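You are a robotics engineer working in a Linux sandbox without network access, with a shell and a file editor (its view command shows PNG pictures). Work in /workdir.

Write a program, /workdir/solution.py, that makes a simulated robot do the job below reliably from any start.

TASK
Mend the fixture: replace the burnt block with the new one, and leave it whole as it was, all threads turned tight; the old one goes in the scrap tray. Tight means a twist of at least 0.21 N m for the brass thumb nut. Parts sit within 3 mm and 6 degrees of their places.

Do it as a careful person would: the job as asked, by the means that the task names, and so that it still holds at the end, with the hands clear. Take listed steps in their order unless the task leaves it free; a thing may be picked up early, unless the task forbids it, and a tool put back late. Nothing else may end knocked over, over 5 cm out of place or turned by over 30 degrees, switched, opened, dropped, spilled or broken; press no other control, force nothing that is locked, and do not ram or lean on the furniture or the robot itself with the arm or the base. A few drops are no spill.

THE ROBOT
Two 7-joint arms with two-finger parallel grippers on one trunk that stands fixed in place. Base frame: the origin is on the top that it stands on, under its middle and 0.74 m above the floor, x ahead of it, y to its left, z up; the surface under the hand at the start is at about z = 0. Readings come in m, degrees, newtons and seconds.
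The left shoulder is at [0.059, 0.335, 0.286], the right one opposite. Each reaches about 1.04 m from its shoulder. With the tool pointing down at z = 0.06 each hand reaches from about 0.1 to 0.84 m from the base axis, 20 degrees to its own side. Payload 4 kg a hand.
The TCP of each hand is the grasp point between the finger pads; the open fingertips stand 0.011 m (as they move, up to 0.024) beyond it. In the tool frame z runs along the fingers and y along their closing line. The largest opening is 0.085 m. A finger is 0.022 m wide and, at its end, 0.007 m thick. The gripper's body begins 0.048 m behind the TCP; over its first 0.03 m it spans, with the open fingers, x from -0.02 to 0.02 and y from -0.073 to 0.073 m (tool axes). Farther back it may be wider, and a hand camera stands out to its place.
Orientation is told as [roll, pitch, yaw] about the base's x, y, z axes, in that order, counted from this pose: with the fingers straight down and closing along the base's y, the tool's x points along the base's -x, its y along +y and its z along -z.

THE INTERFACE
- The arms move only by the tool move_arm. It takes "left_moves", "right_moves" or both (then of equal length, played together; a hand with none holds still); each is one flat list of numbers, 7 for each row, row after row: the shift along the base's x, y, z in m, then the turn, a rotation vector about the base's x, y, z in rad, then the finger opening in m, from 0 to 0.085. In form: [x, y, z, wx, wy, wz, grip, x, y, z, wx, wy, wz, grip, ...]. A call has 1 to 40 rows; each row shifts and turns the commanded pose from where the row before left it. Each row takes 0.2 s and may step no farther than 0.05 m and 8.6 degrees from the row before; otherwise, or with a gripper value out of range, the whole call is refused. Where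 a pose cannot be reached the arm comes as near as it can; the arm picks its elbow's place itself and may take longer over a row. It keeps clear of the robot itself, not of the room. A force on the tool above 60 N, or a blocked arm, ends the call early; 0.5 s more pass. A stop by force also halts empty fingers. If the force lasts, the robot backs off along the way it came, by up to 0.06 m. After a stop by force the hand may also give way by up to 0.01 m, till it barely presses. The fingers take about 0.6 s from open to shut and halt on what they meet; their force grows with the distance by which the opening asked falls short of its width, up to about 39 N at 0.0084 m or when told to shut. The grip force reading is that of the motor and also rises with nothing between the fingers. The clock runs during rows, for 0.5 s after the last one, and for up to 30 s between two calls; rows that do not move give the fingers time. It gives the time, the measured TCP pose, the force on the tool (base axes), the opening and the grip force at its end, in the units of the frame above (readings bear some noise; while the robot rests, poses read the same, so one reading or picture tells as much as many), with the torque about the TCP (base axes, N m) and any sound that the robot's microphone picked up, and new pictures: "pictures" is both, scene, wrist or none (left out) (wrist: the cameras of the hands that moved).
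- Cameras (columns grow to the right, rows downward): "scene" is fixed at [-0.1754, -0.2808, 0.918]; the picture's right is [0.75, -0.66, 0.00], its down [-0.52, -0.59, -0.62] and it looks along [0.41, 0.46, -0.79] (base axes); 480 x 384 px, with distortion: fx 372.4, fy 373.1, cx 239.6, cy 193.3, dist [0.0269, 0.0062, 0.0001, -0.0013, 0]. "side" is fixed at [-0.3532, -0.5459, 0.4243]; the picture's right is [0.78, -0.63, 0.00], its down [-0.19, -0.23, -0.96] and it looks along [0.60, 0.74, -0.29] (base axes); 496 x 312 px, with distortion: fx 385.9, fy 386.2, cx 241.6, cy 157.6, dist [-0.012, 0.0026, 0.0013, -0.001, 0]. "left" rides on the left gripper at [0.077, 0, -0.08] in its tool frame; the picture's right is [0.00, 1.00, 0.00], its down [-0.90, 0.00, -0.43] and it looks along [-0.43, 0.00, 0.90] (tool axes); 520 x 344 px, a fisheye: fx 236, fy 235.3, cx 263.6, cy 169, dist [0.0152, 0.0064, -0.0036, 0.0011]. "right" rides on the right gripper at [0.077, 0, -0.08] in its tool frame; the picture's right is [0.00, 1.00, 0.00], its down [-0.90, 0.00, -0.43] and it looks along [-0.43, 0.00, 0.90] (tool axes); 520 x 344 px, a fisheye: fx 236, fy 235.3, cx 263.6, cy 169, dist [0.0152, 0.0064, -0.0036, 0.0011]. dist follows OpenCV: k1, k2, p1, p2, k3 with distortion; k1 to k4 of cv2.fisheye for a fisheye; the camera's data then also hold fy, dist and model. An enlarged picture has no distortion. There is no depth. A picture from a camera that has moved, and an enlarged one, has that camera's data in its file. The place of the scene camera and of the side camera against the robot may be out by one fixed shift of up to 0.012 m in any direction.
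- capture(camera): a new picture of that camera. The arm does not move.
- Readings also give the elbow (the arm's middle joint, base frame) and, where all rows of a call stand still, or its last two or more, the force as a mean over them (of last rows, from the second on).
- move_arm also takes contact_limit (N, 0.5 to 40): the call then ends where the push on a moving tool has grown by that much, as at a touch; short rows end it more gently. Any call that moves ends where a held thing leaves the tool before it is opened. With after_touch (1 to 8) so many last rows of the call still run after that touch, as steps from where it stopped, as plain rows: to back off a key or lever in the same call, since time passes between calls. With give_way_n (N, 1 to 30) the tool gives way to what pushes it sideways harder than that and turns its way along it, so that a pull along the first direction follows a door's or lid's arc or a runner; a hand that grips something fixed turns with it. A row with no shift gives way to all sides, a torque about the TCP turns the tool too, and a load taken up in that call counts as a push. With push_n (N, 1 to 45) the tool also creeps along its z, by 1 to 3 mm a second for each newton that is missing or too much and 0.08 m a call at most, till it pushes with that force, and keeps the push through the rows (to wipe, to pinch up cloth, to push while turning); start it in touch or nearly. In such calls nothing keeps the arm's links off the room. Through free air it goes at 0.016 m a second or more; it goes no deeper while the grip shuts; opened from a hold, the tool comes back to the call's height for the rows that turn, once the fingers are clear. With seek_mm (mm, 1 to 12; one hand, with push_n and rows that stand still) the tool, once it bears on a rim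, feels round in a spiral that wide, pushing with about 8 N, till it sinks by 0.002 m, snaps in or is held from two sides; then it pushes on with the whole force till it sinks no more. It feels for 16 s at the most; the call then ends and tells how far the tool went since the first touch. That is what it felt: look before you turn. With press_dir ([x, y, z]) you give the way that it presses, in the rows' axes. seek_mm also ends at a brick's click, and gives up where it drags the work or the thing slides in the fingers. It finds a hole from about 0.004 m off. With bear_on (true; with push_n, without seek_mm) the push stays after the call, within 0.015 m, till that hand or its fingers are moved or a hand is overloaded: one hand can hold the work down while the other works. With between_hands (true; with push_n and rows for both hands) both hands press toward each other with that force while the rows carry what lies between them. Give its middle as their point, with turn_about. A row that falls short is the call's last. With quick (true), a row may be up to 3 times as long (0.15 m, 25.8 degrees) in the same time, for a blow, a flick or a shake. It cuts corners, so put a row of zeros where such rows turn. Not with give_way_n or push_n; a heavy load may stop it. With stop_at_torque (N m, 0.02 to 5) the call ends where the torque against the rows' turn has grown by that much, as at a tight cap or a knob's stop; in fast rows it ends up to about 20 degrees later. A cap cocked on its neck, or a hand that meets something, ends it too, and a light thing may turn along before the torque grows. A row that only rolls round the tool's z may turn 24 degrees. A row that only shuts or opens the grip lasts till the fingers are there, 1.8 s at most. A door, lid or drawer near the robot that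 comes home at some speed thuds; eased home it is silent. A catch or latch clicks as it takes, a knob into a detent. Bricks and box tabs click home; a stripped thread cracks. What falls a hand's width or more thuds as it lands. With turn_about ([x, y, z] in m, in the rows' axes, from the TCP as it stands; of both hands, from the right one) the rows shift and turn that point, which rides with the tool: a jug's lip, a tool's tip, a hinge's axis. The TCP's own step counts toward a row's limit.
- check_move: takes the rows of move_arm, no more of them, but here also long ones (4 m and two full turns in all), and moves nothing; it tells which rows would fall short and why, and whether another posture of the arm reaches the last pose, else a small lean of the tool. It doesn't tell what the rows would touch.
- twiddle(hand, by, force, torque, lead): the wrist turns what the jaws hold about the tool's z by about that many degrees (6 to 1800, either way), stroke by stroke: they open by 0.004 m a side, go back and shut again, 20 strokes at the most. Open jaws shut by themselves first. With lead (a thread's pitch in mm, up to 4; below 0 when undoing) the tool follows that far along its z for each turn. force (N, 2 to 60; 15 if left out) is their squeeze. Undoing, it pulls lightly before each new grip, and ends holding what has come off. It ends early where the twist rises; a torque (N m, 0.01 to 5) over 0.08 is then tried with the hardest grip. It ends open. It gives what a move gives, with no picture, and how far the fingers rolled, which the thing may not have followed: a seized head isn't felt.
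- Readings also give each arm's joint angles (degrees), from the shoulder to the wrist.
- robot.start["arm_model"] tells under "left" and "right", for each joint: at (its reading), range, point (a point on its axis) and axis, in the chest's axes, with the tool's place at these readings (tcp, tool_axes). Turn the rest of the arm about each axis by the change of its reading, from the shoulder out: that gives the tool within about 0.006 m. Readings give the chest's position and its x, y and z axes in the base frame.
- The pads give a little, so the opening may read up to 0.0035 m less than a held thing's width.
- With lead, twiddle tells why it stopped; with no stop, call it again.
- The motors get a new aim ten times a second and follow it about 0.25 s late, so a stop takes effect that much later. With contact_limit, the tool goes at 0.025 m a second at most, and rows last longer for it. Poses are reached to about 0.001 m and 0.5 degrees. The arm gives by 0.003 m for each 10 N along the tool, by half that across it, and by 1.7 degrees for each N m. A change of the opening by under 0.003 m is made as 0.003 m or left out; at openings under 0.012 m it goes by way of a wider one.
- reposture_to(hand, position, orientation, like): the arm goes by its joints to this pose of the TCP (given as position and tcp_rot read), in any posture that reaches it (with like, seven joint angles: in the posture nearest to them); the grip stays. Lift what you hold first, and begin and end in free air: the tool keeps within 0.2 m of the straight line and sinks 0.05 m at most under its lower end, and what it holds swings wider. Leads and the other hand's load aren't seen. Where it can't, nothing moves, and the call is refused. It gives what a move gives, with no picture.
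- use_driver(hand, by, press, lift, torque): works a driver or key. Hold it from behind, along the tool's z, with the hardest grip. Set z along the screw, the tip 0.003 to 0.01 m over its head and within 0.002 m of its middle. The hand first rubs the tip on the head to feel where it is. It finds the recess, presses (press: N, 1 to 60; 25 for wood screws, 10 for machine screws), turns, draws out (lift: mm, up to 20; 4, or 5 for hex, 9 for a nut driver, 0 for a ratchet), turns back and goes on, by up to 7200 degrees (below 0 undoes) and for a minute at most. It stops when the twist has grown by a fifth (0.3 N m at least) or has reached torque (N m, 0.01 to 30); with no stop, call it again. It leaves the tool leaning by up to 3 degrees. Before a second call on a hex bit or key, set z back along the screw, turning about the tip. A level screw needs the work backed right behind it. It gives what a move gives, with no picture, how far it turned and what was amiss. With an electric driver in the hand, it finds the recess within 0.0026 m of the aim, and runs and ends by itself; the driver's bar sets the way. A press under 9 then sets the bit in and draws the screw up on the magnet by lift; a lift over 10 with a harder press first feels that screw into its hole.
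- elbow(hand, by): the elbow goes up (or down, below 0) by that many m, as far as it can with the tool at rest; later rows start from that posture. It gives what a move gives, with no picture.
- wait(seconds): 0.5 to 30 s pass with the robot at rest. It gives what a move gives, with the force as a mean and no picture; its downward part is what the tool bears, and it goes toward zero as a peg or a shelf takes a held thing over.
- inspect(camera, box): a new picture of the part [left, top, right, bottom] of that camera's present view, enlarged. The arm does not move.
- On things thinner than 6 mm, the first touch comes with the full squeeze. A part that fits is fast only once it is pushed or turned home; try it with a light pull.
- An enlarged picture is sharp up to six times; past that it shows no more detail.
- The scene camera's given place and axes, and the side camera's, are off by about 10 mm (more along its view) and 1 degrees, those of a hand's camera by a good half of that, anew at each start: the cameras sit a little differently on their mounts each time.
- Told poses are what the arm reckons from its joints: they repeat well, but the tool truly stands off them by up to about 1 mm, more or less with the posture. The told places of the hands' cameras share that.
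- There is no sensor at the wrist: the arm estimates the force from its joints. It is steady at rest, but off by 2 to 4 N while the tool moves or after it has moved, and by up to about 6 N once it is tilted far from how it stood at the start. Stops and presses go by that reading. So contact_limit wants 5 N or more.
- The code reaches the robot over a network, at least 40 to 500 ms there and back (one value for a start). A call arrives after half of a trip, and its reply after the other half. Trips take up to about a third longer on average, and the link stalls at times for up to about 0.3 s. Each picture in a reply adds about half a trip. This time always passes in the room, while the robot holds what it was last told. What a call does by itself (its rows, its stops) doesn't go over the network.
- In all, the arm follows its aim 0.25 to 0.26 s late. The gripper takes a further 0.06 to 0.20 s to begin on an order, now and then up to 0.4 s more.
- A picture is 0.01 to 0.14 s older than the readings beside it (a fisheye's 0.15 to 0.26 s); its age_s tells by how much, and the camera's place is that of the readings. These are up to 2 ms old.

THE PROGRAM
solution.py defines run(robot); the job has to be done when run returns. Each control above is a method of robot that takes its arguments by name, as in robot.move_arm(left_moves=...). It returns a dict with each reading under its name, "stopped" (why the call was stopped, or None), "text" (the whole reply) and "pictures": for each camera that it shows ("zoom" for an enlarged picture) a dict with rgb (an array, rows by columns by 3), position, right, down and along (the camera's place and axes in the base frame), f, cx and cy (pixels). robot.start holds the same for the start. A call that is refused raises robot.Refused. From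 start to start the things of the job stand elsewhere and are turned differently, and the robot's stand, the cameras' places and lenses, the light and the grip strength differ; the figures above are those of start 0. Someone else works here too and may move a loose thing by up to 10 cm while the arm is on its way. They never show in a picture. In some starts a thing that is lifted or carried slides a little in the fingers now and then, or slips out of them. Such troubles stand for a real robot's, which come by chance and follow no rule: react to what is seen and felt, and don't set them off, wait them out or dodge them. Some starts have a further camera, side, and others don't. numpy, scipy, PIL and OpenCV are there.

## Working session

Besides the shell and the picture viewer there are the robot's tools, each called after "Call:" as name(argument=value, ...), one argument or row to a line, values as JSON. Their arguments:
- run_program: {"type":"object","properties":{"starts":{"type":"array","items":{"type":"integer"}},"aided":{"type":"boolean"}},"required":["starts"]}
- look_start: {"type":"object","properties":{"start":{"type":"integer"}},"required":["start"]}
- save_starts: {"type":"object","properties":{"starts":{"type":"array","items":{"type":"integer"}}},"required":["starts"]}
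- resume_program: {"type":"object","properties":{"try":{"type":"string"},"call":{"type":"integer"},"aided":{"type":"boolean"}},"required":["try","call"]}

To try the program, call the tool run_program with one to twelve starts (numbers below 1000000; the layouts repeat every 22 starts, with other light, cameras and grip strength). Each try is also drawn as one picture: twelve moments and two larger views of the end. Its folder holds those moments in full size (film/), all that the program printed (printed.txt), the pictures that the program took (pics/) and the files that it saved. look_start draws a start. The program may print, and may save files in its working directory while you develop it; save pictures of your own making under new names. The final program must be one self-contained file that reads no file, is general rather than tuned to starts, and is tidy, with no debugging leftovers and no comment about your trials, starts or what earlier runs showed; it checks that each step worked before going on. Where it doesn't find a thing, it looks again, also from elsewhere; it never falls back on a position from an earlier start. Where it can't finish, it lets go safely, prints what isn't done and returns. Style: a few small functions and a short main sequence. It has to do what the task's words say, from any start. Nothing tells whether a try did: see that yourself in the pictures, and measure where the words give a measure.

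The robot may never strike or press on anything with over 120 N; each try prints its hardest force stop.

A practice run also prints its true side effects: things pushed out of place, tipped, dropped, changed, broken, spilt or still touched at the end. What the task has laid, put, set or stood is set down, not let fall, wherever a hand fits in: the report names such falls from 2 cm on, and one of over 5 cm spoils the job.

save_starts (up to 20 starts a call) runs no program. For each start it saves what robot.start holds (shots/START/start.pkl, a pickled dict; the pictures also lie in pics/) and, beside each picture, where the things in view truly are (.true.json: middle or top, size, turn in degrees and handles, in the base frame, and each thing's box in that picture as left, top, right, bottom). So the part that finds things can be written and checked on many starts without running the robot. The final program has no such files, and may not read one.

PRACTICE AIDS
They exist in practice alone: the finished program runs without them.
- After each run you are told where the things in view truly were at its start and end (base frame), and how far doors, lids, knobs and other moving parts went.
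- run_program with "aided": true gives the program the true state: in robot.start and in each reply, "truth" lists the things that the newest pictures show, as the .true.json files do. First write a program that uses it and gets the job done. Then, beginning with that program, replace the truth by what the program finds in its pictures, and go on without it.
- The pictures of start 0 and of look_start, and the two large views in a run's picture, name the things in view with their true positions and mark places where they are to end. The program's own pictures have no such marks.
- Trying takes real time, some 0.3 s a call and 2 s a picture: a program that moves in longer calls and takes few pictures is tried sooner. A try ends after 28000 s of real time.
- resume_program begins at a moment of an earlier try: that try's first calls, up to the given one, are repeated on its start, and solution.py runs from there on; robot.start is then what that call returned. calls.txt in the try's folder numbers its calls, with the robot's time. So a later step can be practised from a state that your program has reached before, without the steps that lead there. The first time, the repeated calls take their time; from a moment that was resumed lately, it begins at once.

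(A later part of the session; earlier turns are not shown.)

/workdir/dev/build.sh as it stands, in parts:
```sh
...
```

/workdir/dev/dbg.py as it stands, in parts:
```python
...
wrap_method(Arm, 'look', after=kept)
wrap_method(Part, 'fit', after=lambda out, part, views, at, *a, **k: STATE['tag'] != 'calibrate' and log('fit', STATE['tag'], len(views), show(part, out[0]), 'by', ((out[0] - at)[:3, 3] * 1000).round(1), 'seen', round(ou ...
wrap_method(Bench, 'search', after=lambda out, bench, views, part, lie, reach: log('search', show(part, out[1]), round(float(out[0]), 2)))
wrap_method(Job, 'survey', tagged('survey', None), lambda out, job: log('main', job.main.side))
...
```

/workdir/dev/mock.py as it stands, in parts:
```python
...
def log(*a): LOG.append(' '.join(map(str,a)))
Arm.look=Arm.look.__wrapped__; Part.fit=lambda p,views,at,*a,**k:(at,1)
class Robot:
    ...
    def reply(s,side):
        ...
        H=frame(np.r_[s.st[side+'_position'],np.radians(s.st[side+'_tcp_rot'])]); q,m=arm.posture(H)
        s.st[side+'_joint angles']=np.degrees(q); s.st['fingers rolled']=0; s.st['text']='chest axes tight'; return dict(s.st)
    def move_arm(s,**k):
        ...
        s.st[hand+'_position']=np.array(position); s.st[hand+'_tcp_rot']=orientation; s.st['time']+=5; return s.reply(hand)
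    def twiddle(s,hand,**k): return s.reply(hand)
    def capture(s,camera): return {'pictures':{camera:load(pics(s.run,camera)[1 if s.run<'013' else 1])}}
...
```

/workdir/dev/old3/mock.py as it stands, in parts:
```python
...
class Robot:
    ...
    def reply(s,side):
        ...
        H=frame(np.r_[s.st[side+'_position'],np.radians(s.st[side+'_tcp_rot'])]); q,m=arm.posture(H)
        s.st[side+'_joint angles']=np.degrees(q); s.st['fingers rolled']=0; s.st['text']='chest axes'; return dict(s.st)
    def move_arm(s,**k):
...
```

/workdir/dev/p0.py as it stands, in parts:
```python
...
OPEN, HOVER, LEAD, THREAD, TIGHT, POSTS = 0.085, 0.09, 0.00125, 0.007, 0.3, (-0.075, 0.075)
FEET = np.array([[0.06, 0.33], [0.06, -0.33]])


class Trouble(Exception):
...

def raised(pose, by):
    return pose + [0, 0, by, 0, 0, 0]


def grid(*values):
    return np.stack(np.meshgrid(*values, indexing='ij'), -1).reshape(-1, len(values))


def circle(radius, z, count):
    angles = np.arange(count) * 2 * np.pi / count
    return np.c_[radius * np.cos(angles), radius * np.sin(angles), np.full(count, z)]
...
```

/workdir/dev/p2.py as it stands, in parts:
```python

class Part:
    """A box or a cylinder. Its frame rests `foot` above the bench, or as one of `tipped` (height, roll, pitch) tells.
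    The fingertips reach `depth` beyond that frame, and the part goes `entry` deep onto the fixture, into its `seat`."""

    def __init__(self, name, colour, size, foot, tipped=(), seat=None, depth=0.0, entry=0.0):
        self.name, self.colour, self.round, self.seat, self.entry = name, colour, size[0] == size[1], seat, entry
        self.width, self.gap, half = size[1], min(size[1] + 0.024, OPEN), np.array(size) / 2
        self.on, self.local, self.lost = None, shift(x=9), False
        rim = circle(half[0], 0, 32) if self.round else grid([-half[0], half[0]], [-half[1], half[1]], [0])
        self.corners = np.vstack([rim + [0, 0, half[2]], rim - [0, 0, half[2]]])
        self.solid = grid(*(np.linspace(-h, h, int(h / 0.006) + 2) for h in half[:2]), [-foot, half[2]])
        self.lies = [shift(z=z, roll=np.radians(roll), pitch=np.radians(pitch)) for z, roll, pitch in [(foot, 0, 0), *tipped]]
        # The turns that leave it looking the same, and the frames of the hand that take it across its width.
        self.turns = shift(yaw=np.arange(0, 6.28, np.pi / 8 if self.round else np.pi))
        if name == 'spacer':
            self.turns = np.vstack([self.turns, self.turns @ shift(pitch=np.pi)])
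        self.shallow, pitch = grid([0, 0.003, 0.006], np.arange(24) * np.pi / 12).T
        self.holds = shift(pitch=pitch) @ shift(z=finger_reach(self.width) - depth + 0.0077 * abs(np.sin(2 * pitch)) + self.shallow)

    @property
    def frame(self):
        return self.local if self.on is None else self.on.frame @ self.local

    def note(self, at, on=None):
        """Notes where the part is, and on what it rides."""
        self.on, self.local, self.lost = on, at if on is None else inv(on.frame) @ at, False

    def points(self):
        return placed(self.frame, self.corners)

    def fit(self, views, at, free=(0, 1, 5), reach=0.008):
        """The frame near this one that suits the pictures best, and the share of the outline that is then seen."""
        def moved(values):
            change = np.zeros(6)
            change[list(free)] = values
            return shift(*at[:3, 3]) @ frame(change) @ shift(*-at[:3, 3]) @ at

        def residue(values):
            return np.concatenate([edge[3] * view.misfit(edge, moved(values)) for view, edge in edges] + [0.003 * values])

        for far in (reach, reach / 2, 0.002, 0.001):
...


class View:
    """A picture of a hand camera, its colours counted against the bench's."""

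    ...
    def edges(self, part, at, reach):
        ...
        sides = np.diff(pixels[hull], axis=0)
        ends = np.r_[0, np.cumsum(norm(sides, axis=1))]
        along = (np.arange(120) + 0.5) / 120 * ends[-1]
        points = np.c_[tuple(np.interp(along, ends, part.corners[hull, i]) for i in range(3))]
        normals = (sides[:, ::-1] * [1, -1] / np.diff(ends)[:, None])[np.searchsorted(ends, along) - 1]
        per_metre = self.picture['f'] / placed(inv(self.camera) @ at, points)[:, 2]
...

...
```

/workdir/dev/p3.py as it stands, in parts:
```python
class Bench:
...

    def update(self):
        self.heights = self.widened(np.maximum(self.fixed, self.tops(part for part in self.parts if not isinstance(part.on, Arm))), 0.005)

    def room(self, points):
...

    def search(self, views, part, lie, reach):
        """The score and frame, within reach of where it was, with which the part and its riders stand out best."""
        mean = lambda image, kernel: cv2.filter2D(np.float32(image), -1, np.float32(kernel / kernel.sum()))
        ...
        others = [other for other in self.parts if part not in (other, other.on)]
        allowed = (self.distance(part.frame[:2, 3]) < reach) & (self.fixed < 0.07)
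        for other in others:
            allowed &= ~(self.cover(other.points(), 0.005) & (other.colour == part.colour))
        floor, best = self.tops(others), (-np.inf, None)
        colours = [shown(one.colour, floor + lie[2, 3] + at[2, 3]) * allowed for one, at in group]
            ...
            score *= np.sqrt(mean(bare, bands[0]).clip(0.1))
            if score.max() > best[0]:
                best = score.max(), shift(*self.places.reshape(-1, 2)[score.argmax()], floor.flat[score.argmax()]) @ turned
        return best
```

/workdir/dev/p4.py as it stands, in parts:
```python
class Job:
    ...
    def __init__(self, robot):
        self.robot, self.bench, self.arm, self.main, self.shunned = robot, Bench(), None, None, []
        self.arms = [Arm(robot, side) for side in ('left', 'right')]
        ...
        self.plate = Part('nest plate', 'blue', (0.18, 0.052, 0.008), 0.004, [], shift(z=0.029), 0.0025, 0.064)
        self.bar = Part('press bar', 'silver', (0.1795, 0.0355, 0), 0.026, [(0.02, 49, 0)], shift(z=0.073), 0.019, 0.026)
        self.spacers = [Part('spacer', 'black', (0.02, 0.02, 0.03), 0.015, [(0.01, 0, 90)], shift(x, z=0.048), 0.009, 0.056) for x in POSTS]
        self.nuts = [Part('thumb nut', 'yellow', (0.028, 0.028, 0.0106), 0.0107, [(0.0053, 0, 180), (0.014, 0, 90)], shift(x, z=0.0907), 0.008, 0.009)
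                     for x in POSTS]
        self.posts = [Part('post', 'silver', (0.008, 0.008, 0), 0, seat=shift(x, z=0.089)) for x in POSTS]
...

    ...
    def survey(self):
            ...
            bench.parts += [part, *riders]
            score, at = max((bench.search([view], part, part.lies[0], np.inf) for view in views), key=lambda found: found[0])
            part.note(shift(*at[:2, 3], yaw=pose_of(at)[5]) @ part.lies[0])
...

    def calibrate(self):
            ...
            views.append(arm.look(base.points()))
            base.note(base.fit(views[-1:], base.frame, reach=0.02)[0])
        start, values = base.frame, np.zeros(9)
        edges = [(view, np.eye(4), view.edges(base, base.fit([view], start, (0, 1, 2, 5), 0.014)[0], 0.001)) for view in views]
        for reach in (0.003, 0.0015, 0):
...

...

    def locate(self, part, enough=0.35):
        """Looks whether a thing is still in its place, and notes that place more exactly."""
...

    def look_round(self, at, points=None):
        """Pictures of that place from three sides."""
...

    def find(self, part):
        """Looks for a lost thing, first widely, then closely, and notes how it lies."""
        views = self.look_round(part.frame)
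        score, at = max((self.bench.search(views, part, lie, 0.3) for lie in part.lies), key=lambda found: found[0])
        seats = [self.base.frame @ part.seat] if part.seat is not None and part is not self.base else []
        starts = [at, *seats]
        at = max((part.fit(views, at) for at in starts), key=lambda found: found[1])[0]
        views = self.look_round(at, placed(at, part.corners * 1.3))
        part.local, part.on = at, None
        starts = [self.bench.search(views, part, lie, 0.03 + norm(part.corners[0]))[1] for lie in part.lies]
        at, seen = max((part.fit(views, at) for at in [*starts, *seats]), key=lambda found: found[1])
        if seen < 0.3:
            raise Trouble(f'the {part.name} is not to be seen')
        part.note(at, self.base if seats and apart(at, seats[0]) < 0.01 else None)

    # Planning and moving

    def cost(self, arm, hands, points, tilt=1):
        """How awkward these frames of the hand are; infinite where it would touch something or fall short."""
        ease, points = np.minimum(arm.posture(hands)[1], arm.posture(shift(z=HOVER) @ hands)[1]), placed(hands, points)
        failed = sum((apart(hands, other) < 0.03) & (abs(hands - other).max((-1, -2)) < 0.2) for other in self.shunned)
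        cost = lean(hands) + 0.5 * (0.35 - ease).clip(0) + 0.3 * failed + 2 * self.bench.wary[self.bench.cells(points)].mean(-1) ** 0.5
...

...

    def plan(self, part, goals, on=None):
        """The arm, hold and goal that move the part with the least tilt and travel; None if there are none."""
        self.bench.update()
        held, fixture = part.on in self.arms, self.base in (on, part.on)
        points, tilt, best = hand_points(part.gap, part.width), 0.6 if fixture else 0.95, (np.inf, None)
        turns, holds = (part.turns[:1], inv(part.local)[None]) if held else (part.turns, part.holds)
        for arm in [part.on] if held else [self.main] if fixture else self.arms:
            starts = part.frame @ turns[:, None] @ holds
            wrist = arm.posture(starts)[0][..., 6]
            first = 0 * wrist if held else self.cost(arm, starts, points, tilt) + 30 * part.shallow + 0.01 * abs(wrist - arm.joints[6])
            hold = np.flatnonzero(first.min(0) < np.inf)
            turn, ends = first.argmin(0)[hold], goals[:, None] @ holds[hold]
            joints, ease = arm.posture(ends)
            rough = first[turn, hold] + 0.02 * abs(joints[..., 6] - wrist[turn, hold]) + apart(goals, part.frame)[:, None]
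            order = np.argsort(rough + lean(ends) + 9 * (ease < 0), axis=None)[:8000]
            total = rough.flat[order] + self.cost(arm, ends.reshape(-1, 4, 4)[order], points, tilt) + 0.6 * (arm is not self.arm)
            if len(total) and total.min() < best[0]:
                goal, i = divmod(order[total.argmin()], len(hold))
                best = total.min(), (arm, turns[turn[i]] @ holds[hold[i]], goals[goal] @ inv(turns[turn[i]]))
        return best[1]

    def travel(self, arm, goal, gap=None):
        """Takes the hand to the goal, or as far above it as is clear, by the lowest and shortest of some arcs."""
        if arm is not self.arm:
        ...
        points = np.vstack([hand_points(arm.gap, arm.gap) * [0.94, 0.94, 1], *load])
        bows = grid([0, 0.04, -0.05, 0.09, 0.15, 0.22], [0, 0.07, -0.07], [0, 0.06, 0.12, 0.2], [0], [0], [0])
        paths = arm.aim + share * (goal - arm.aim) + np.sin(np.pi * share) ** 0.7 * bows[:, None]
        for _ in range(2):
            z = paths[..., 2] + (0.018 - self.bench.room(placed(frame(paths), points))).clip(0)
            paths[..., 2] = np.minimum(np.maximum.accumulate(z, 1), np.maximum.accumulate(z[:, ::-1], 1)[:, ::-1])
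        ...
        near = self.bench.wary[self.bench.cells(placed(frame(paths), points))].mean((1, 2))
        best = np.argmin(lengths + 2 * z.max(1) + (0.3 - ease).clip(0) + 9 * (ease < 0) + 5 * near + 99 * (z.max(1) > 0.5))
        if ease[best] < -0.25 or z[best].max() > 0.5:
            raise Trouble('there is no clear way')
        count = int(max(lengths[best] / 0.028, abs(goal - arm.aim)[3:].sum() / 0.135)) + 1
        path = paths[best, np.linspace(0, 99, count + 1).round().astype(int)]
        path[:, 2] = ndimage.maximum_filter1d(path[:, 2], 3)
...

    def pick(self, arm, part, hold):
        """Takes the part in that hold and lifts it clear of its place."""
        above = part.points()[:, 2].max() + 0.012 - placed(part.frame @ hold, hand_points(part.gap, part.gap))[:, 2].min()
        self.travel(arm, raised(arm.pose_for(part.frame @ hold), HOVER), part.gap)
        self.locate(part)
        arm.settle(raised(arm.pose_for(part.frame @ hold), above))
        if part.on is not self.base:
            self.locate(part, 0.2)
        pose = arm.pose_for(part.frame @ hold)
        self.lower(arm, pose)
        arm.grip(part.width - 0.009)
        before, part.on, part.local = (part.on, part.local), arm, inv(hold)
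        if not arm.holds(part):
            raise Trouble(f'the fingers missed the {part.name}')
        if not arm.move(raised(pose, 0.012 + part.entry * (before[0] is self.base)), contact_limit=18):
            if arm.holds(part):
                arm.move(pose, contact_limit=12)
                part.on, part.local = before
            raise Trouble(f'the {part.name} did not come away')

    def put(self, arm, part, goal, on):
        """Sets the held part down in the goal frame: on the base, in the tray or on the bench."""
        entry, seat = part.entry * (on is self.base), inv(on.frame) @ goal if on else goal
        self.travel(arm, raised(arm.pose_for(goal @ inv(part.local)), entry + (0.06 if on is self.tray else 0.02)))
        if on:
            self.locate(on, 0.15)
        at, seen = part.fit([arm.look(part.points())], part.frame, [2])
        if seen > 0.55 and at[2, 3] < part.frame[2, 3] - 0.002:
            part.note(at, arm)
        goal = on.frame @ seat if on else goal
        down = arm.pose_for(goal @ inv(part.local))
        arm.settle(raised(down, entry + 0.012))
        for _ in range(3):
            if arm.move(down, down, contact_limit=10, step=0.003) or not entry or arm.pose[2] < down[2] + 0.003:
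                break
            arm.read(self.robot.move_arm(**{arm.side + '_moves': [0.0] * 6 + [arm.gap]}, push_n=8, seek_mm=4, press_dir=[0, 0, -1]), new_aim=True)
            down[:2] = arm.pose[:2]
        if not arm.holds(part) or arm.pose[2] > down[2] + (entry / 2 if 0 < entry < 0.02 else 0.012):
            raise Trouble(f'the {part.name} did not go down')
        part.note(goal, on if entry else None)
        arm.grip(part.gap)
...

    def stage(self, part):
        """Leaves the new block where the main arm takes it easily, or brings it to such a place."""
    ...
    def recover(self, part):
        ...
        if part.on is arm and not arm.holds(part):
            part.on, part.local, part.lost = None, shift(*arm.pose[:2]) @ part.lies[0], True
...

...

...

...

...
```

View /workdir/dev/v.png

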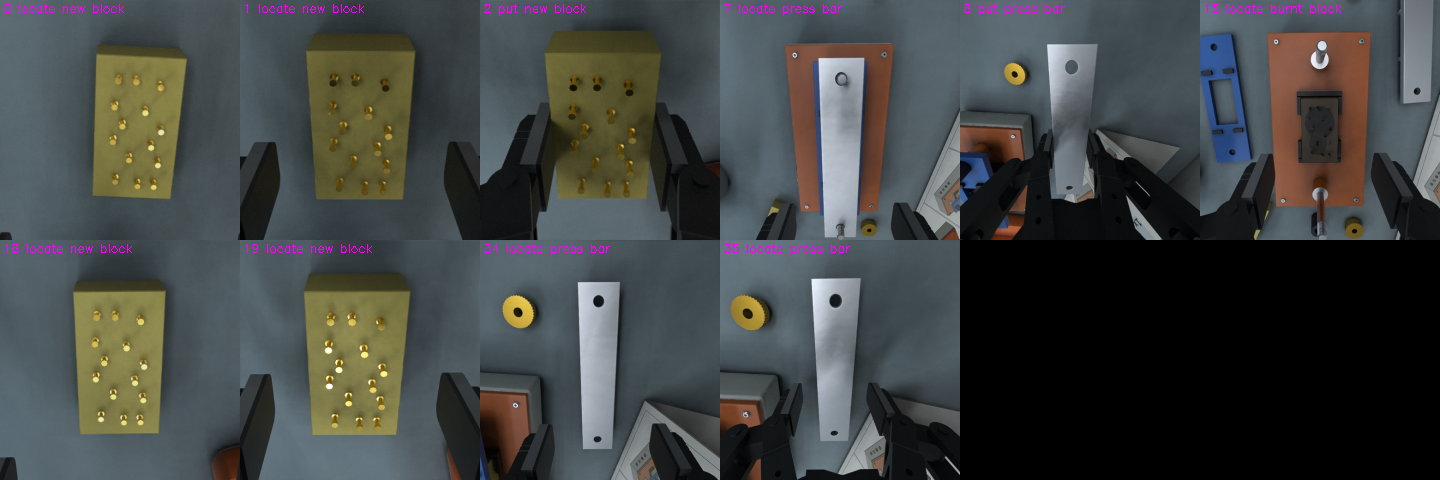

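```bash
cd /workdir; cat > dev/ld.py <<'E'
import sys,types; sys.path.insert(0,'/workdir/dev')
from kp import *
np.set_printoptions(suppress=True, linewidth=200, precision=3)
for f in ('p0','p1','p2','p3','p4'): exec(compile(open(f'/workdir/dev/{f}.py').read(),f,'exec'))
def view(k):
    p=dict(k['picture']); p['rgb']=rgb(k); return View(p,types.SimpleNamespace(mount=k['mount'],bench_colour=k['colour']))
E
python3 - <<'E'
import sys; sys.path.insert(0,'dev')
exec(open('dev/ld.py').read())
ims=[];lab=[]
for name,z in (('new block',0.012),('burnt block',0.012)):
  for run in ('020_start0','020_start2','020_start4','020_start10','020_start13','020_start14'):
    ks=[k for k in kept(run) if k['name']==name and k['zoom'] and k['tag']==('put' if name[0]=='b' else 'locate')]
    if not ks: ks=[k for k in kept(run) if k['name']==name and k['zoom']]
    k=ks[-1] if name[0]=='b' else ks[1]; t=k['truth'][name][0]; v=view(k)
    F=shift(*t['centre'],yaw=np.radians(t['yaw']))
    if name[0]=='b' and k['tag']=='put':
        F=k['at']@shift(z=.003); 
        if abs(wrap(pose_of(F)[5]-np.radians(t['yaw'])))>1.5: F=F@shift(yaw=np.pi)
    P=grid(np.linspace(-.04,.04,320),np.linspace(-.024,.024,192),[0.013])
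    im=v.sample(rgb(k).astype(np.float32),v.project(placed(F,P)).reshape(320,192,2)); im=np.nan_to_num(im); im=(im/np.percentile(im[30:-30,30:-30],99.5)*255).clip(0,255).astype(np.uint8)
    ims.append(im); lab.append(run[9:]+' '+str(t['yaw']))
sheet(ims,6,192,lab)
E
```

```text
(no output)
```

View /workdir/dev/v.png

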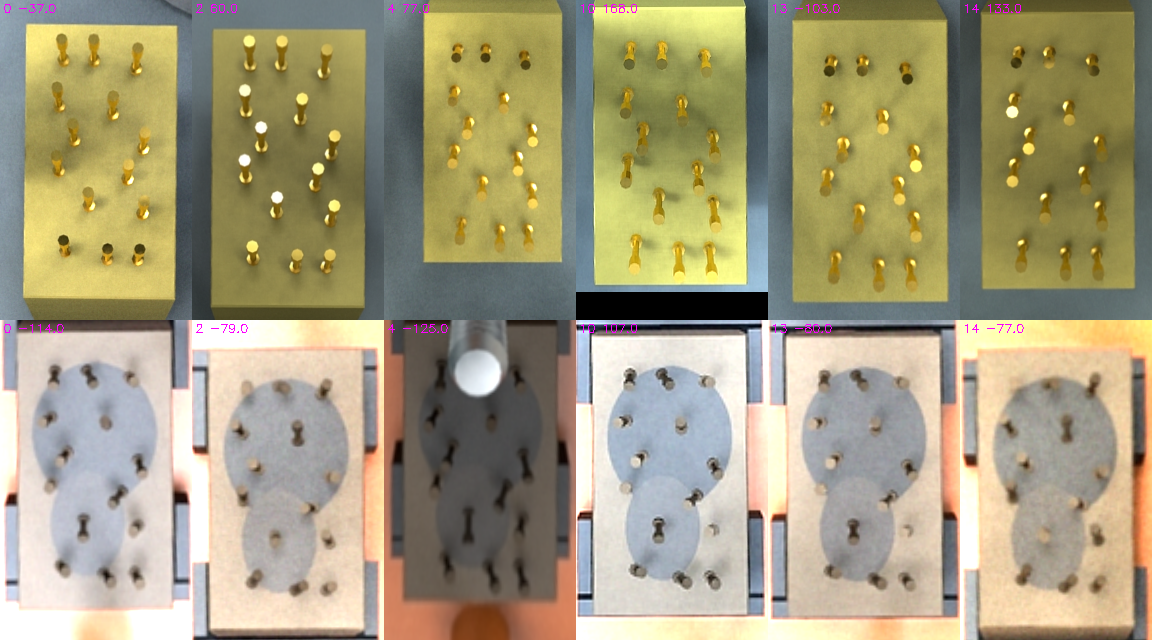

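```bash
cd /workdir/dev; mkdir -p old4; cp p?.py dbg.py old4/; python3 - <<'E'
from sub import *
sub('p0.py',
"FEET = np.array([[0.06, 0.33], [0.06, -0.33]])\n","FEET = np.array([[0.06, 0.33], [0.06, -0.33]])\nRANDOM = np.random.default_rng(0)\n",
"def raised(pose, by):\n    return pose + [0, 0, by, 0, 0, 0]\n",
"""def raised(pose, by):
    return pose + [0, 0, by, 0, 0, 0]


def moved(matrix, values, free):
    \"\"\"The frame shifted along and turned about the base's axes; `free` tells which entries of a pose the values are.\"\"\"
    change = np.zeros(6)
    change[list(free)] = values
    return shift(*matrix[:3, 3]) @ frame(change) @ shift(*-matrix[:3, 3]) @ matrix
""")
between('p2.py','class Part:','class View:','''class Part:
    """A box or a cylinder. Its frame rests `foot` above the bench, or as one of `tipped` (height, roll, pitch) tells.
    The fingertips reach `depth` beyond that frame, and the part goes `entry` deep onto the fixture, into its `seat`."""

    def __init__(self, name, colour, size, foot, tipped=(), seat=None, depth=0.0, entry=0.0, boss=0.0):
        self.name, self.colour, self.round, self.seat, self.entry = name, colour, size[0] == size[1], seat, entry
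        self.width, self.gap, half = size[1], min(size[1] + 0.024, OPEN), np.array(size) / 2
        self.on, self.local, self.lost = None, shift(x=9), 0
        rim = circle(half[0], 0, 32) if self.round else grid([-half[0], half[0]], [-half[1], half[1]], [0])
        self.corners = np.vstack([rim + [0, 0, half[2]], rim - [0, 0, half[2]], circle(boss, -foot, 32 * (boss > 0))])
        self.solid = grid(*(np.linspace(-h, h, int(h / 0.006) + 2) for h in half[:2]), [-foot, half[2]])
        self.lies = [shift(z=z, roll=np.radians(roll), pitch=np.radians(pitch)) for z, roll, pitch in [(foot, 0, 0), *tipped]]
        # The turns that leave it looking the same, the frames of the hand that take it across its width, and their cost.
        self.turns = shift(yaw=np.arange(0, 6.28, np.pi / 8 if self.round else np.pi))
        if name == 'spacer':
            self.turns = np.vstack([self.turns, self.turns @ shift(pitch=np.pi)])
        shallow, aside, pitch = grid(np.arange(0, min(depth + 0.004, 0.011), 0.002), [0, 1, -1], np.arange(24) * np.pi / 12).T
        holds = shift(pitch=pitch) @ shift(aside * max(0.006, half[0] / 2), z=finger_reach(self.width) - depth + shallow)
        clear = placed(inv(holds), self.corners)[..., 2].max(1) < 0.055
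        clear &= abs(aside * np.sin(pitch)) * half[0] < 0.025
        self.holds, self.hold_costs = holds[clear], (40 * shallow + 0.35 * abs(aside))[clear]

    @property
    def frame(self):
        return self.local if self.on is None else self.on.frame @ self.local

    def note(self, at, on=None):
        """Notes where the part is, and on what it rides."""
        self.on, self.local, self.lost = on, at if on is None else inv(on.frame) @ at, 0

    def points(self):
        return placed(self.frame, self.corners)

    def fit(self, views, at, free=(0, 1, 5), reach=0.008):
        """The share of the outline that is seen with the nearby frame that suits the pictures best, and that frame."""
        def residue(values):
            return np.concatenate([edge[3] * view.misfit(edge, moved(at, values, free)) for view, edge in edges] + [0.003 * values])

        for far in (reach, reach / 2, 0.002, 0.001):
            edges = [(view, view.edges(self, at, far)) for view in views]
            values = optimize.least_squares(residue, np.zeros(len(free)), loss='cauchy', f_scale=far / 4, x_scale=0.01, gtol=1e-14, max_nfev=12).x
            at = moved(at, values, free)
        return np.mean([edge[3] * (abs(view.misfit(edge, at)) < 0.0007) for view, edge in edges]), at

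    def refit(self, views, at, free=(0, 1, 5), tries=12):
        """The same, tried again from scattered frames as long as much of the outline stays unseen."""
        found = self.fit(views, at, free)
        for _ in range(tries):
            if found[0] < 0.75:
                jump = RANDOM.normal(0, [0.012, 0.012, 0.008, 0.3, 0.3, 0.15])[list(free)]
                found = best([found, self.fit(views, moved(found[1], jump, free), free)])
        return found


''')
sub('p0.py',"def grid(*values):","def best(found):\n    return max(found, key=lambda one: one[0])\n\n\ndef grid(*values):")
sub('p2.py',"""        ends = np.r_[0, np.cumsum(norm(sides, axis=1))]
""","""        ends = np.r_[0, np.cumsum(norm(sides, axis=1) * (np.diff(hull // 64) == 0))]  # A boss is an outline of its own.
""","(sides[:, ::-1] * [1, -1] / np.diff(ends)[:, None])","(sides[:, ::-1] * [1, -1] / norm(sides, axis=1, keepdims=True))")
sub('p3.py',"""    def update(self):
        self.heights = self.widened(np.maximum(self.fixed, self.tops(part for part in self.parts if not isinstance(part.on, Arm))), 0.005)
""","""    def update(self, without=None):
        lying = [part for part in self.parts if part is not without and not isinstance(part.on, Arm)]
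        self.heights = self.widened(np.maximum(self.fixed, self.tops(lying)), 0.005)
""",
"def search(self, views, part, lie, reach):\n        \"\"\"The score and frame, within reach of where it was, with which the part and its riders stand out best.\"\"\"",
"def search(self, views, part, lie, where=True):\n        \"\"\"The score and frame with which the part and its riders stand out best in these cells.\"\"\"",
"allowed = (self.distance(part.frame[:2, 3]) < reach) & (self.fixed < 0.07)","allowed = where & (self.fixed < 0.07)",
"floor, best = self.tops(others), (-np.inf, None)","floor, found = self.tops(others), []",
"""            if score.max() > best[0]:
                best = score.max(), shift(*self.places.reshape(-1, 2)[score.argmax()], floor.flat[score.argmax()]) @ turned
        return best""","""            found.append((score.max(), shift(*self.places.reshape(-1, 2)[score.argmax()], floor.flat[score.argmax()]) @ turned))
        return best(found)""")
sub('p4.py',
"[(0.02, 49, 0)]","[(0.02, 49, 0), (0.02, -49, 0)]",
"""0.0107, [(0.0053, 0, 180), (0.014, 0, 90)], shift(x, z=0.0907), 0.008, 0.009)
                     for x in POSTS]""","""0.0107, [(0.0053, 0, 180), (0.013, 0, -90), (0.013, 0, 90)],
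                          shift(x, z=0.0907), 0.008, 0.009, boss=0.0072) for x in POSTS]""",
"score, at = max((bench.search([view], part, part.lies[0], np.inf) for view in views), key=lambda found: found[0])","score, at = best(bench.search([view], part, part.lies[0]) for view in views)",
"base.note(base.fit(views[-1:], base.frame, reach=0.02)[0])","base.note(base.fit(views[-1:], base.frame, reach=0.02)[1])",
"(0, 1, 2, 5), 0.014)[0], 0.001)","(0, 1, 2, 5), 0.014)[1], 0.001)")
between('p4.py','    def locate(','    def look_round','''    def locate(self, part, enough=0.55):
        """Looks whether a thing is still in its place, and notes that place more exactly."""
        part = self.base if part.on is self.base else part
        seen, at = part.refit([self.arm.look(part.points())], part.frame)
        if seen < enough:
            part.lost = 1
            raise Trouble(f'the {part.name} is not where it was')
        if seen > 0.4:
            part.note(at, part.on)

    def support(self, part, at):
        """The base if the part is seated in that frame, the tray if it lies in there, else None."""
        if part in (self.tray, self.base):
            return None
        x, y, z = (inv(self.base.frame @ part.seat) @ at)[:3, 3]
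        if np.hypot(x, y) < 0.003 and -0.003 - THREAD * (part in self.nuts) < z < 0.003 and lean(at @ part.turns).min() < 0.1:
            return self.base
        return self.tray if (abs(placed(inv(self.tray.frame) @ at, part.corners)) < [0.082, 0.062, 0.07]).all() else None

''')
between('p4.py','    def find(','    # Planning and moving','''    def find(self, part):
        """Looks for a lost thing, first widely, then closely, and notes how it lies. Each new try looks from elsewhere."""
        bench, tries = self.bench, part.lost - 1
        part.lost += 1
        views = self.look_round(shift(*RANDOM.uniform(-0.05, 0.05, 2) * min(tries, 3)) @ part.frame)
        where = (bench.distance(part.frame[:2, 3]) < 0.2 + 0.1 * tries) & (bench.distance(self.decoy) > 0.025)
        seats = [self.base.frame @ part.seat] if part.seat is not None else []
        at = best(bench.search(views, part, lie, where) for lie in part.lies)[1]
        at = best([(0.5, at), *(part.fit(views, seat, (0, 1, 2, 5)) for seat in seats)])[1]
        views, where = self.look_round(at, placed(at, part.corners * 1.3)), bench.distance(at[:2, 3]) < 0.03 + norm(part.corners[0])
        found = [part.refit(views, bench.search(views, part, lie, where)[1], tries=6) for lie in part.lies]
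        found += [part.fit(views, seat, (0, 1, 2, 5)) for seat in seats]
        seen, level = best([(found[0][0] + 0.05, found[0][1]), *found])
        leaning = best(part.refit(views, start, range(6), 30 // len(found)) for _, start in found) if seen < 0.75 else (0, None)
        seen, frame_found = best([(seen, level), (leaning[0] - 0.12, leaning[1])])
        self.decoy = at[:2, 3] if seen < 0.35 else 9
        if seen < 0.35:
            raise Trouble(f'the {part.name} is not to be seen')
        part.note(frame_found, self.support(part, frame_found))

''')
sub('p4.py',"self.robot, self.bench, self.arm, self.main, self.shunned = robot, Bench(), None, None, []","self.robot, self.bench, self.arm, self.main, self.shunned, self.decoy = robot, Bench(), None, None, [], 9")
between('p4.py','    def plan(','    def travel(','''    def plan(self, part, goals, on=None):
        """The arm, hold and goal that move the part with the least tilt and travel; None if there are none."""
        self.bench.update(part)
        held, fixture = part.on in self.arms, self.base in (on, part.on)
        points, tilt, found = hand_points(part.gap, part.width), 0.6 if fixture else 0.95, [(-np.inf, None)]
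        turns, holds = (part.turns[:1], inv(part.local)[None]) if held else (part.turns, part.holds)
        for arm in [part.on] if held else [self.main] if fixture else self.arms:
            starts = part.frame @ turns[:, None] @ holds
            wrist = arm.posture(starts)[0][..., 6]
            first = 0 * wrist if held else self.cost(arm, starts, points, tilt) + part.hold_costs + 0.01 * abs(wrist - arm.joints[6])
            hold = np.flatnonzero(first.min(0) < np.inf)
            turn, ends = first.argmin(0)[hold], goals[:, None] @ holds[hold]
            joints, ease = arm.posture(ends)
            rough = first[turn, hold] + 0.02 * abs(joints[..., 6] - wrist[turn, hold]) + apart(goals, part.frame)[:, None]
            likely = (ease > 0) & (lean(ends) < tilt) & (placed(ends, points[:12])[..., 2].min(-1) > 0)
            order = np.argsort(np.where(likely, rough + lean(ends), np.inf), axis=None)[:min(likely.sum(), 16000)]
            total = rough.flat[order] + self.cost(arm, ends.reshape(-1, 4, 4)[order], points, tilt) + 0.6 * (arm is not self.arm)
            if len(total):
                goal, i = divmod(order[total.argmin()], len(hold))
                found.append((-total.min(), (arm, turns[turn[i]] @ holds[hold[i]], goals[goal] @ inv(turns[turn[i]]))))
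        return best(found)[1]

''')
sub('p4.py',"""        bows = grid([0, 0.04, -0.05, 0.09, 0.15, 0.22], [0, 0.07, -0.07], [0, 0.06, 0.12, 0.2], [0], [0], [0])
        paths = arm.aim + share * (goal - arm.aim) + np.sin(np.pi * share) ** 0.7 * bows[:, None]
""","""        bows = grid([0, 0.04, -0.05, 0.09, 0.15, 0.22], [0, 0.07, -0.07], [0, 0.06, 0.12, 0.2], [0], [0], [0])
        line, bulge = arm.aim + share * (goal - arm.aim), np.sin(np.pi * share) ** 0.7
        paths = np.vstack([line + bulge * (bows[:, None] - line * [0, 0, 0, straighten, straighten, 0]) for straighten in (0, 1)])
""",
"best = np.argmin(lengths","way = np.argmin(lengths","if ease[best] < -0.25 or z[best].max() > 0.5:","if ease[way] < -0.25 or z[way].max() > 0.5:",
"""        count = int(max(lengths[best] / 0.028, abs(goal - arm.aim)[3:].sum() / 0.135)) + 1
        path = paths[best,""","""        count = int(max(lengths[way] / 0.028, abs(np.diff(paths[way, :, 3:], axis=0)).sum() / 0.135)) + 1
        path = paths[way,""")
between('p4.py','    def pick(','    def stage(','''    def pick(self, arm, part, hold):
        """Takes the part in that hold and lifts it clear of its place."""
        hand = part.frame @ hold
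        above = part.points()[:, 2].max() + 0.012 - placed(hand, hand_points(part.gap, part.gap))[:, 2].min()
        back = np.r_[[0, 0, 1] - hand[2, 1] * hand[:3, 1], 0, 0, 0] / (1 - hand[2, 1] ** 2)
        self.travel(arm, raised(arm.pose_for(hand) + above * back, max(HOVER - above, 0)), part.gap)
        self.locate(part)
        arm.settle(arm.pose_for(part.frame @ hold) + above * back)
        if part.on is not self.base:
            self.locate(part, 0.3)
        pose = arm.pose_for(part.frame @ hold)
        self.lower(arm, pose)
        arm.grip(part.width - 0.009)
        self.bench.update(part)
        lift = 0.012 - min(self.bench.room(placed(part.frame, part.solid)), 0)
        before, part.on, part.local = (part.on, part.local), arm, inv(hold)
        if not arm.holds(part):
            raise Trouble(f'the fingers missed the {part.name}')
        if not arm.move(raised(pose, lift), contact_limit=18):
            if arm.holds(part):
                arm.move(pose, contact_limit=12)
                part.on, part.local, part.lost = *before, 1
            raise Trouble(f'the {part.name} did not come away')

    def sink(self, arm, part, down, entry):
        """Lowers the held part till it rests, feeling for the way in where it catches; True if it got down."""
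        for _ in range(3):
            if not arm.holds(part) or arm.move(down, down, contact_limit=10, step=0.003):
                break
            if not entry or not arm.holds(part) or arm.pose[2] < down[2] + 0.003:
                break
            arm.read(self.robot.move_arm(**{arm.side + '_moves': [0.0] * 6 + [arm.gap]}, push_n=8, seek_mm=4, press_dir=[0, 0, -1]), new_aim=True)
            down[:2] = arm.pose[:2]
        return arm.holds(part) and arm.pose[2] < down[2] + 0.014

    def put(self, arm, part, goal, on):
        """Sets the held part down in the goal frame: on the base, in the tray or on the bench, and looks if it rests so."""
        entry, seat = part.entry * (on is self.base), inv(on.frame) @ goal if on else goal
        self.travel(arm, raised(arm.pose_for(goal @ inv(part.local)), entry + (0.06 if on is self.tray else 0.02)))
        if on:
            self.locate(on, 0 if part is self.plate else 0.35)  # The plate hides the base.
        seen, at = part.fit([arm.look(part.points())], part.frame, [2])
        if seen > 0.55 and at[2, 3] < part.frame[2, 3] - 0.002:
            part.note(at, arm)
        goal = on.frame @ seat if on else goal
        down = arm.pose_for(goal @ inv(part.local))
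        arm.settle(raised(down, entry + 0.012))
        if not self.sink(arm, part, down, entry):
            self.base.lost = int(entry > 0)
            raise Trouble(f'the {part.name} did not go down')
        part.note(goal, on)
        arm.grip(part.gap)
        arm.move(*[raised(arm.aim, HOVER)] * 2)
        seen, at = part.refit([arm.look(part.points())], goal)
        if seen < 0.45 or (on and self.support(part, at) is not on):
            part.lost = 1
            raise Trouble(f'the {part.name} does not rest where it was put')
        part.note(goal if entry else at, on)

    def bring(self, part, goals=None, on=None):
        """Brings the part into one of the goal frames on a thing, or else to a free spot. Where that takes a new
        grip or a turn over first, it only lays the part down for that and returns False."""
        held = part.on in self.arms
        for thing in (self.base, on, part):
            if thing and thing.lost and not held:
                self.find(thing)
        if on and part.on is on:
            return True
        plan = not (on and held) and self.plan(part, on.frame @ goals if on else self.spots(part, part.lies[0]), on)
        arm, hold, goal = (plan or self.plan(part, self.spots(part, part.lies[0], self.arms))
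                           or self.plan(part, self.spots(part, part.lies[-1])) or [None] * 3)
        if not arm:
            part.lost = int(not held)
            raise Trouble(f'there is no way to move the {part.name}')
        if not held:
            self.shunned.append(part.frame @ hold)
            self.pick(arm, part, hold)
        self.shunned[-1:] = [goal @ hold]
        self.put(arm, part, goal, on if plan else None)
        self.shunned.pop()
        return bool(plan)

''')
sub('p4.py',"part.on, part.local, part.lost = None, shift(*arm.pose[:2]) @ part.lies[0], True","part.on, part.local, part.lost = None, shift(*arm.pose[:2]) @ part.lies[0], 1",
"for _ in range(9):","for _ in range(12):")
between('p4.py','    def strokes(','def tray_places','''    def strokes(self, nut, sense, most):
        """Turns a nut off (sense 1) or on (-1) by strokes of the wrist; tells the turns after each, still gripping."""
        arm = self.main
        self.travel(arm, raised(self.sweep(nut).mean(0), HOVER), nut.gap)
        self.locate(nut)
        first, last = self.sweep(nut)[::sense]
        stroke, left = (last - first)[5] / 2 / np.pi, (nut.seat - nut.local)[2, 3]
        rise = lambda turns: np.clip(turns * LEAD, left - THREAD, left)
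        arm.settle(raised((first + last) / 2, 0.025))
        self.lower(arm, (first + last) / 2)
        for done in np.arange(0, sense * most, stroke):
            arm.move(raised(first, rise(done)), gap=nut.width + 0.012)
            arm.grip(nut.width - 0.006)
            if not arm.holds(nut):
                nut.lost = 1
                raise Trouble('the fingers missed a thumb nut')
            arm.move(raised(last, rise(done + stroke)))
            yield abs(done + stroke)
            arm.grip(nut.width + 0.012)
        arm.move(raised((first + last) / 2, rise(done + stroke)))

    def undo(self, nut):
        """Unscrews a nut till it comes away in the hand."""
        for thing in (self.base, nut):
            if thing.lost:
                self.find(thing)
        if nut.on is not self.base:
            return True
        arm, top = self.main, (self.base.frame @ nut.seat @ nut.holds[0])[2, 3]
        for turns in self.strokes(nut, 1, 10):
            if turns > 6.5 and (arm.move(raised(arm.aim, 0.02), contact_limit=10) or arm.pose[2] > top + 0.008):
                nut.on, nut.local = arm, inv(nut.holds[0])
                return True
        raise Trouble('a thumb nut does not come off')

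    def twist(self, nut, torque):
        """Turns the nut on by a third of a turn; True if the twist rose to that torque."""
        arm, start = self.main, self.main.aim
        reply = self.robot.twiddle(hand=arm.side, by=120, lead=LEAD * 1000, torque=torque)
        arm.read(reply, new_aim=True)
        lowest = (self.base.frame @ nut.seat @ nut.holds[0])[2, 3] - THREAD
        arm.move(np.r_[start[:2], max(arm.pose[2], lowest), start[3:]], gap=nut.width + 0.012)
        return 'rose to the torque' in (reply['stopped'] or '')

    def tighten(self, nut):
        """Screws a nut on till the twist is well over the tight one, and looks whether it is down on the bar."""
        if not self.bring(nut, nut.seat @ nut.turns, self.base):
            return False
        for _ in self.strokes(nut, -1, 4.2):
            pass
        tight = any(self.twist(nut, TIGHT) for _ in range(14))
        for torque in [TIGHT, TIGHT, 2 * TIGHT] * tight:
            self.twist(nut, torque)
        arm, nut.local = self.main, shift(z=-THREAD) @ nut.seat
        arm.move(*[raised(arm.aim, HOVER)] * 2, gap=nut.gap)
        seen, at = nut.fit([arm.look(nut.points())], nut.frame, (0, 1))
        if not tight or seen < 0.45 or apart(at, nut.frame) > 0.0025:
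            nut.lost = 1
            raise Trouble('a thumb nut is not tight')
        return True

    def let_go(self):
        """Sets down whatever a hand still holds and takes the hands away."""
        arm = self.arm
        if any(part.on is arm for part in self.bench.parts if arm):
            arm.move(np.r_[arm.aim[:2], 0.01, arm.aim[3:]], contact_limit=8)
            arm.grip(OPEN)
            arm.move(*[raised(arm.aim, HOVER)] * 2)


''')
between('p4.py',"        job.retire()\n    except",None,"""        job.retire()
    except (Trouble, robot.Refused) as trouble:
        job.let_go()
        print('The fixture is not mended:', trouble)
""")
sub('dbg.py',"show(part, out[0]), 'by', ((out[0] - at)[:3, 3] * 1000).round(1), 'seen', round(out[1], 2)))","show(part, out[1]), 'by', ((out[1] - at)[:3, 3] * 1000).round(1), 'seen', round(out[0], 2)))",
"STATE['tag'] != 'calibrate' and log('fit'","STATE['tag'] not in ('calibrate', 'refit') and log('fit'",
"lambda out, bench, views, part, lie, reach:","lambda out, bench, views, part, *a:",
"wrap_method(Bench, 'search'","wrap_method(Part, 'refit', lambda *a, **k: STATE.update(tag='refit'), lambda out, part, views, at, *a, **k: log('refit', STATE['tag'], len(views), *a[1:], show(part, out[1]), 'by', ((out[1] - at)[:3, 3] * 1000).round(1), 'seen', round(out[0], 2)))\nwrap_method(Bench, 'search'")
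sub('mock.py',"Part.fit=lambda p,views,at,*a,**k:(at,1)","Part.fit=lambda p,views,at,*a,**k:(1,at)","s.st['text']='chest axes tight'; return dict(s.st)","s.st['text']='chest axes'; return dict(s.st)",
"def twiddle(s,hand,**k): return s.reply(hand)","def twiddle(s,hand,**k): return dict(s.reply(hand),stopped='rose to the torque')")
E
./build.sh; cd /workdir; time python3 dev/mock.py '020_*' 2>&1 | cut -c1-250
```

```text
858 solution.py
0 lrrrrrrrrrrrrrr [] ['9/2', '13/-3', '8/6'] main ri t 950.6000000000016 troubles [] cpu 31
10 llllllllllllll [15] ['13/2', '2/2', '16/-2'] main le t 883.6000000000016 troubles [] cpu 29
13 lrrrrrrrrrrrrrr [] ['5/2', '8/3', '7/3'] main ri t 929.6000000000022 troubles [] cpu 33
14 llllllllllllll [] ['3/2', '10/0', '6/-1'] main le t 869.4000000000012 troubles [] cpu 30
2 lllllllllllllll [15] ['11/1', '13/2', '10/-3'] main le t 893.8000000000017 troubles [] cpu 36
4 rllllllllllllll [15] ['7/-2', '1/-3', '9/-3'] main le t 931.8000000000021 troubles [] cpu 36
real	1m38.451s
user	2m55.772s
sys	0m16.569s
```

```bash
cd /workdir/dev; cat > drop.py <<'E'

# ---- forced drops (dev only) ----
CHANCE = dict.fromkeys(['thumb nut', 'spacer', 'nest plate', 'press bar', 'new block', 'burnt block'], 0.6)
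_get = Spy.__getattr__
def _getattr(s, name):
    call = _get(s, name)
    if name != 'move_arm': return call
    def move(**k):
        if not STATE.get('armed') or STATE['tag'] != 'put': return call(**k)
        key = [n for n in k if n.endswith('_moves')][0]; rows = np.reshape(k[key], (-1, 7)); STATE['armed'] = 0
        gap = rows[0, 6]; rows = rows[:int(STATE['rng'].integers(1, len(rows))) + 3].copy(); rows[-3:, 6] = min(gap + 0.022, 0.085)
        call(**{key: rows.ravel().tolist()}); reply = dict(call(**{key: [0.0] * 6 + [gap]})); reply['stopped'] = 'the held thing left the tool'
        log('FORCED', STATE['part'].name, np.round(reply[key[:-5] + 'position'], 3)); STATE['dropped'] = 1
        return reply
    return move
Spy.__getattr__ = _getattr
_insist = Job.insist
def insist(job, step, part, *where):
    if step.__name__ == 'tighten': return
    rng = STATE.setdefault('rng', np.random.default_rng(int(job.robot.start['pictures']['scene']['rgb'].sum()) + SEED))
    STATE.update(armed=step.__name__ == 'bring' and rng.random() < CHANCE[part.name], dropped=0, first=None); n = len(STATE.setdefault('troubles', [])); t = STATE['t']
    try: _insist(job, step, part, *where); out = 'ok'
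    except Trouble as e:
        out = 'FAIL'; job.let_go()
        if part.on in job.arms: part.note(part.frame)
    if STATE['dropped'] or len(STATE['troubles']) > n: log('OUT', out, part.name, 'back' if where else 'off', 'drop' * STATE['dropped'], round(STATE['t'] - t), '|', STATE['first'], '|', [x.replace(part.name, '')[:24] for x in STATE['troubles'][n + STATE['dropped']:]][:5])
    if out == 'FAIL' and where and part.name not in ('thumb nut', 'burnt block'): raise Trouble('stop')
Job.insist = insist
def _first(out, job, part):
    if not STATE.get('first'): STATE['first'] = show(part)[len(part.name):]
wrap_method(Job, 'find', after=_first)
SEED = 0
E
./build.sh dev/drop.py
```

```text
858 solution.py
```

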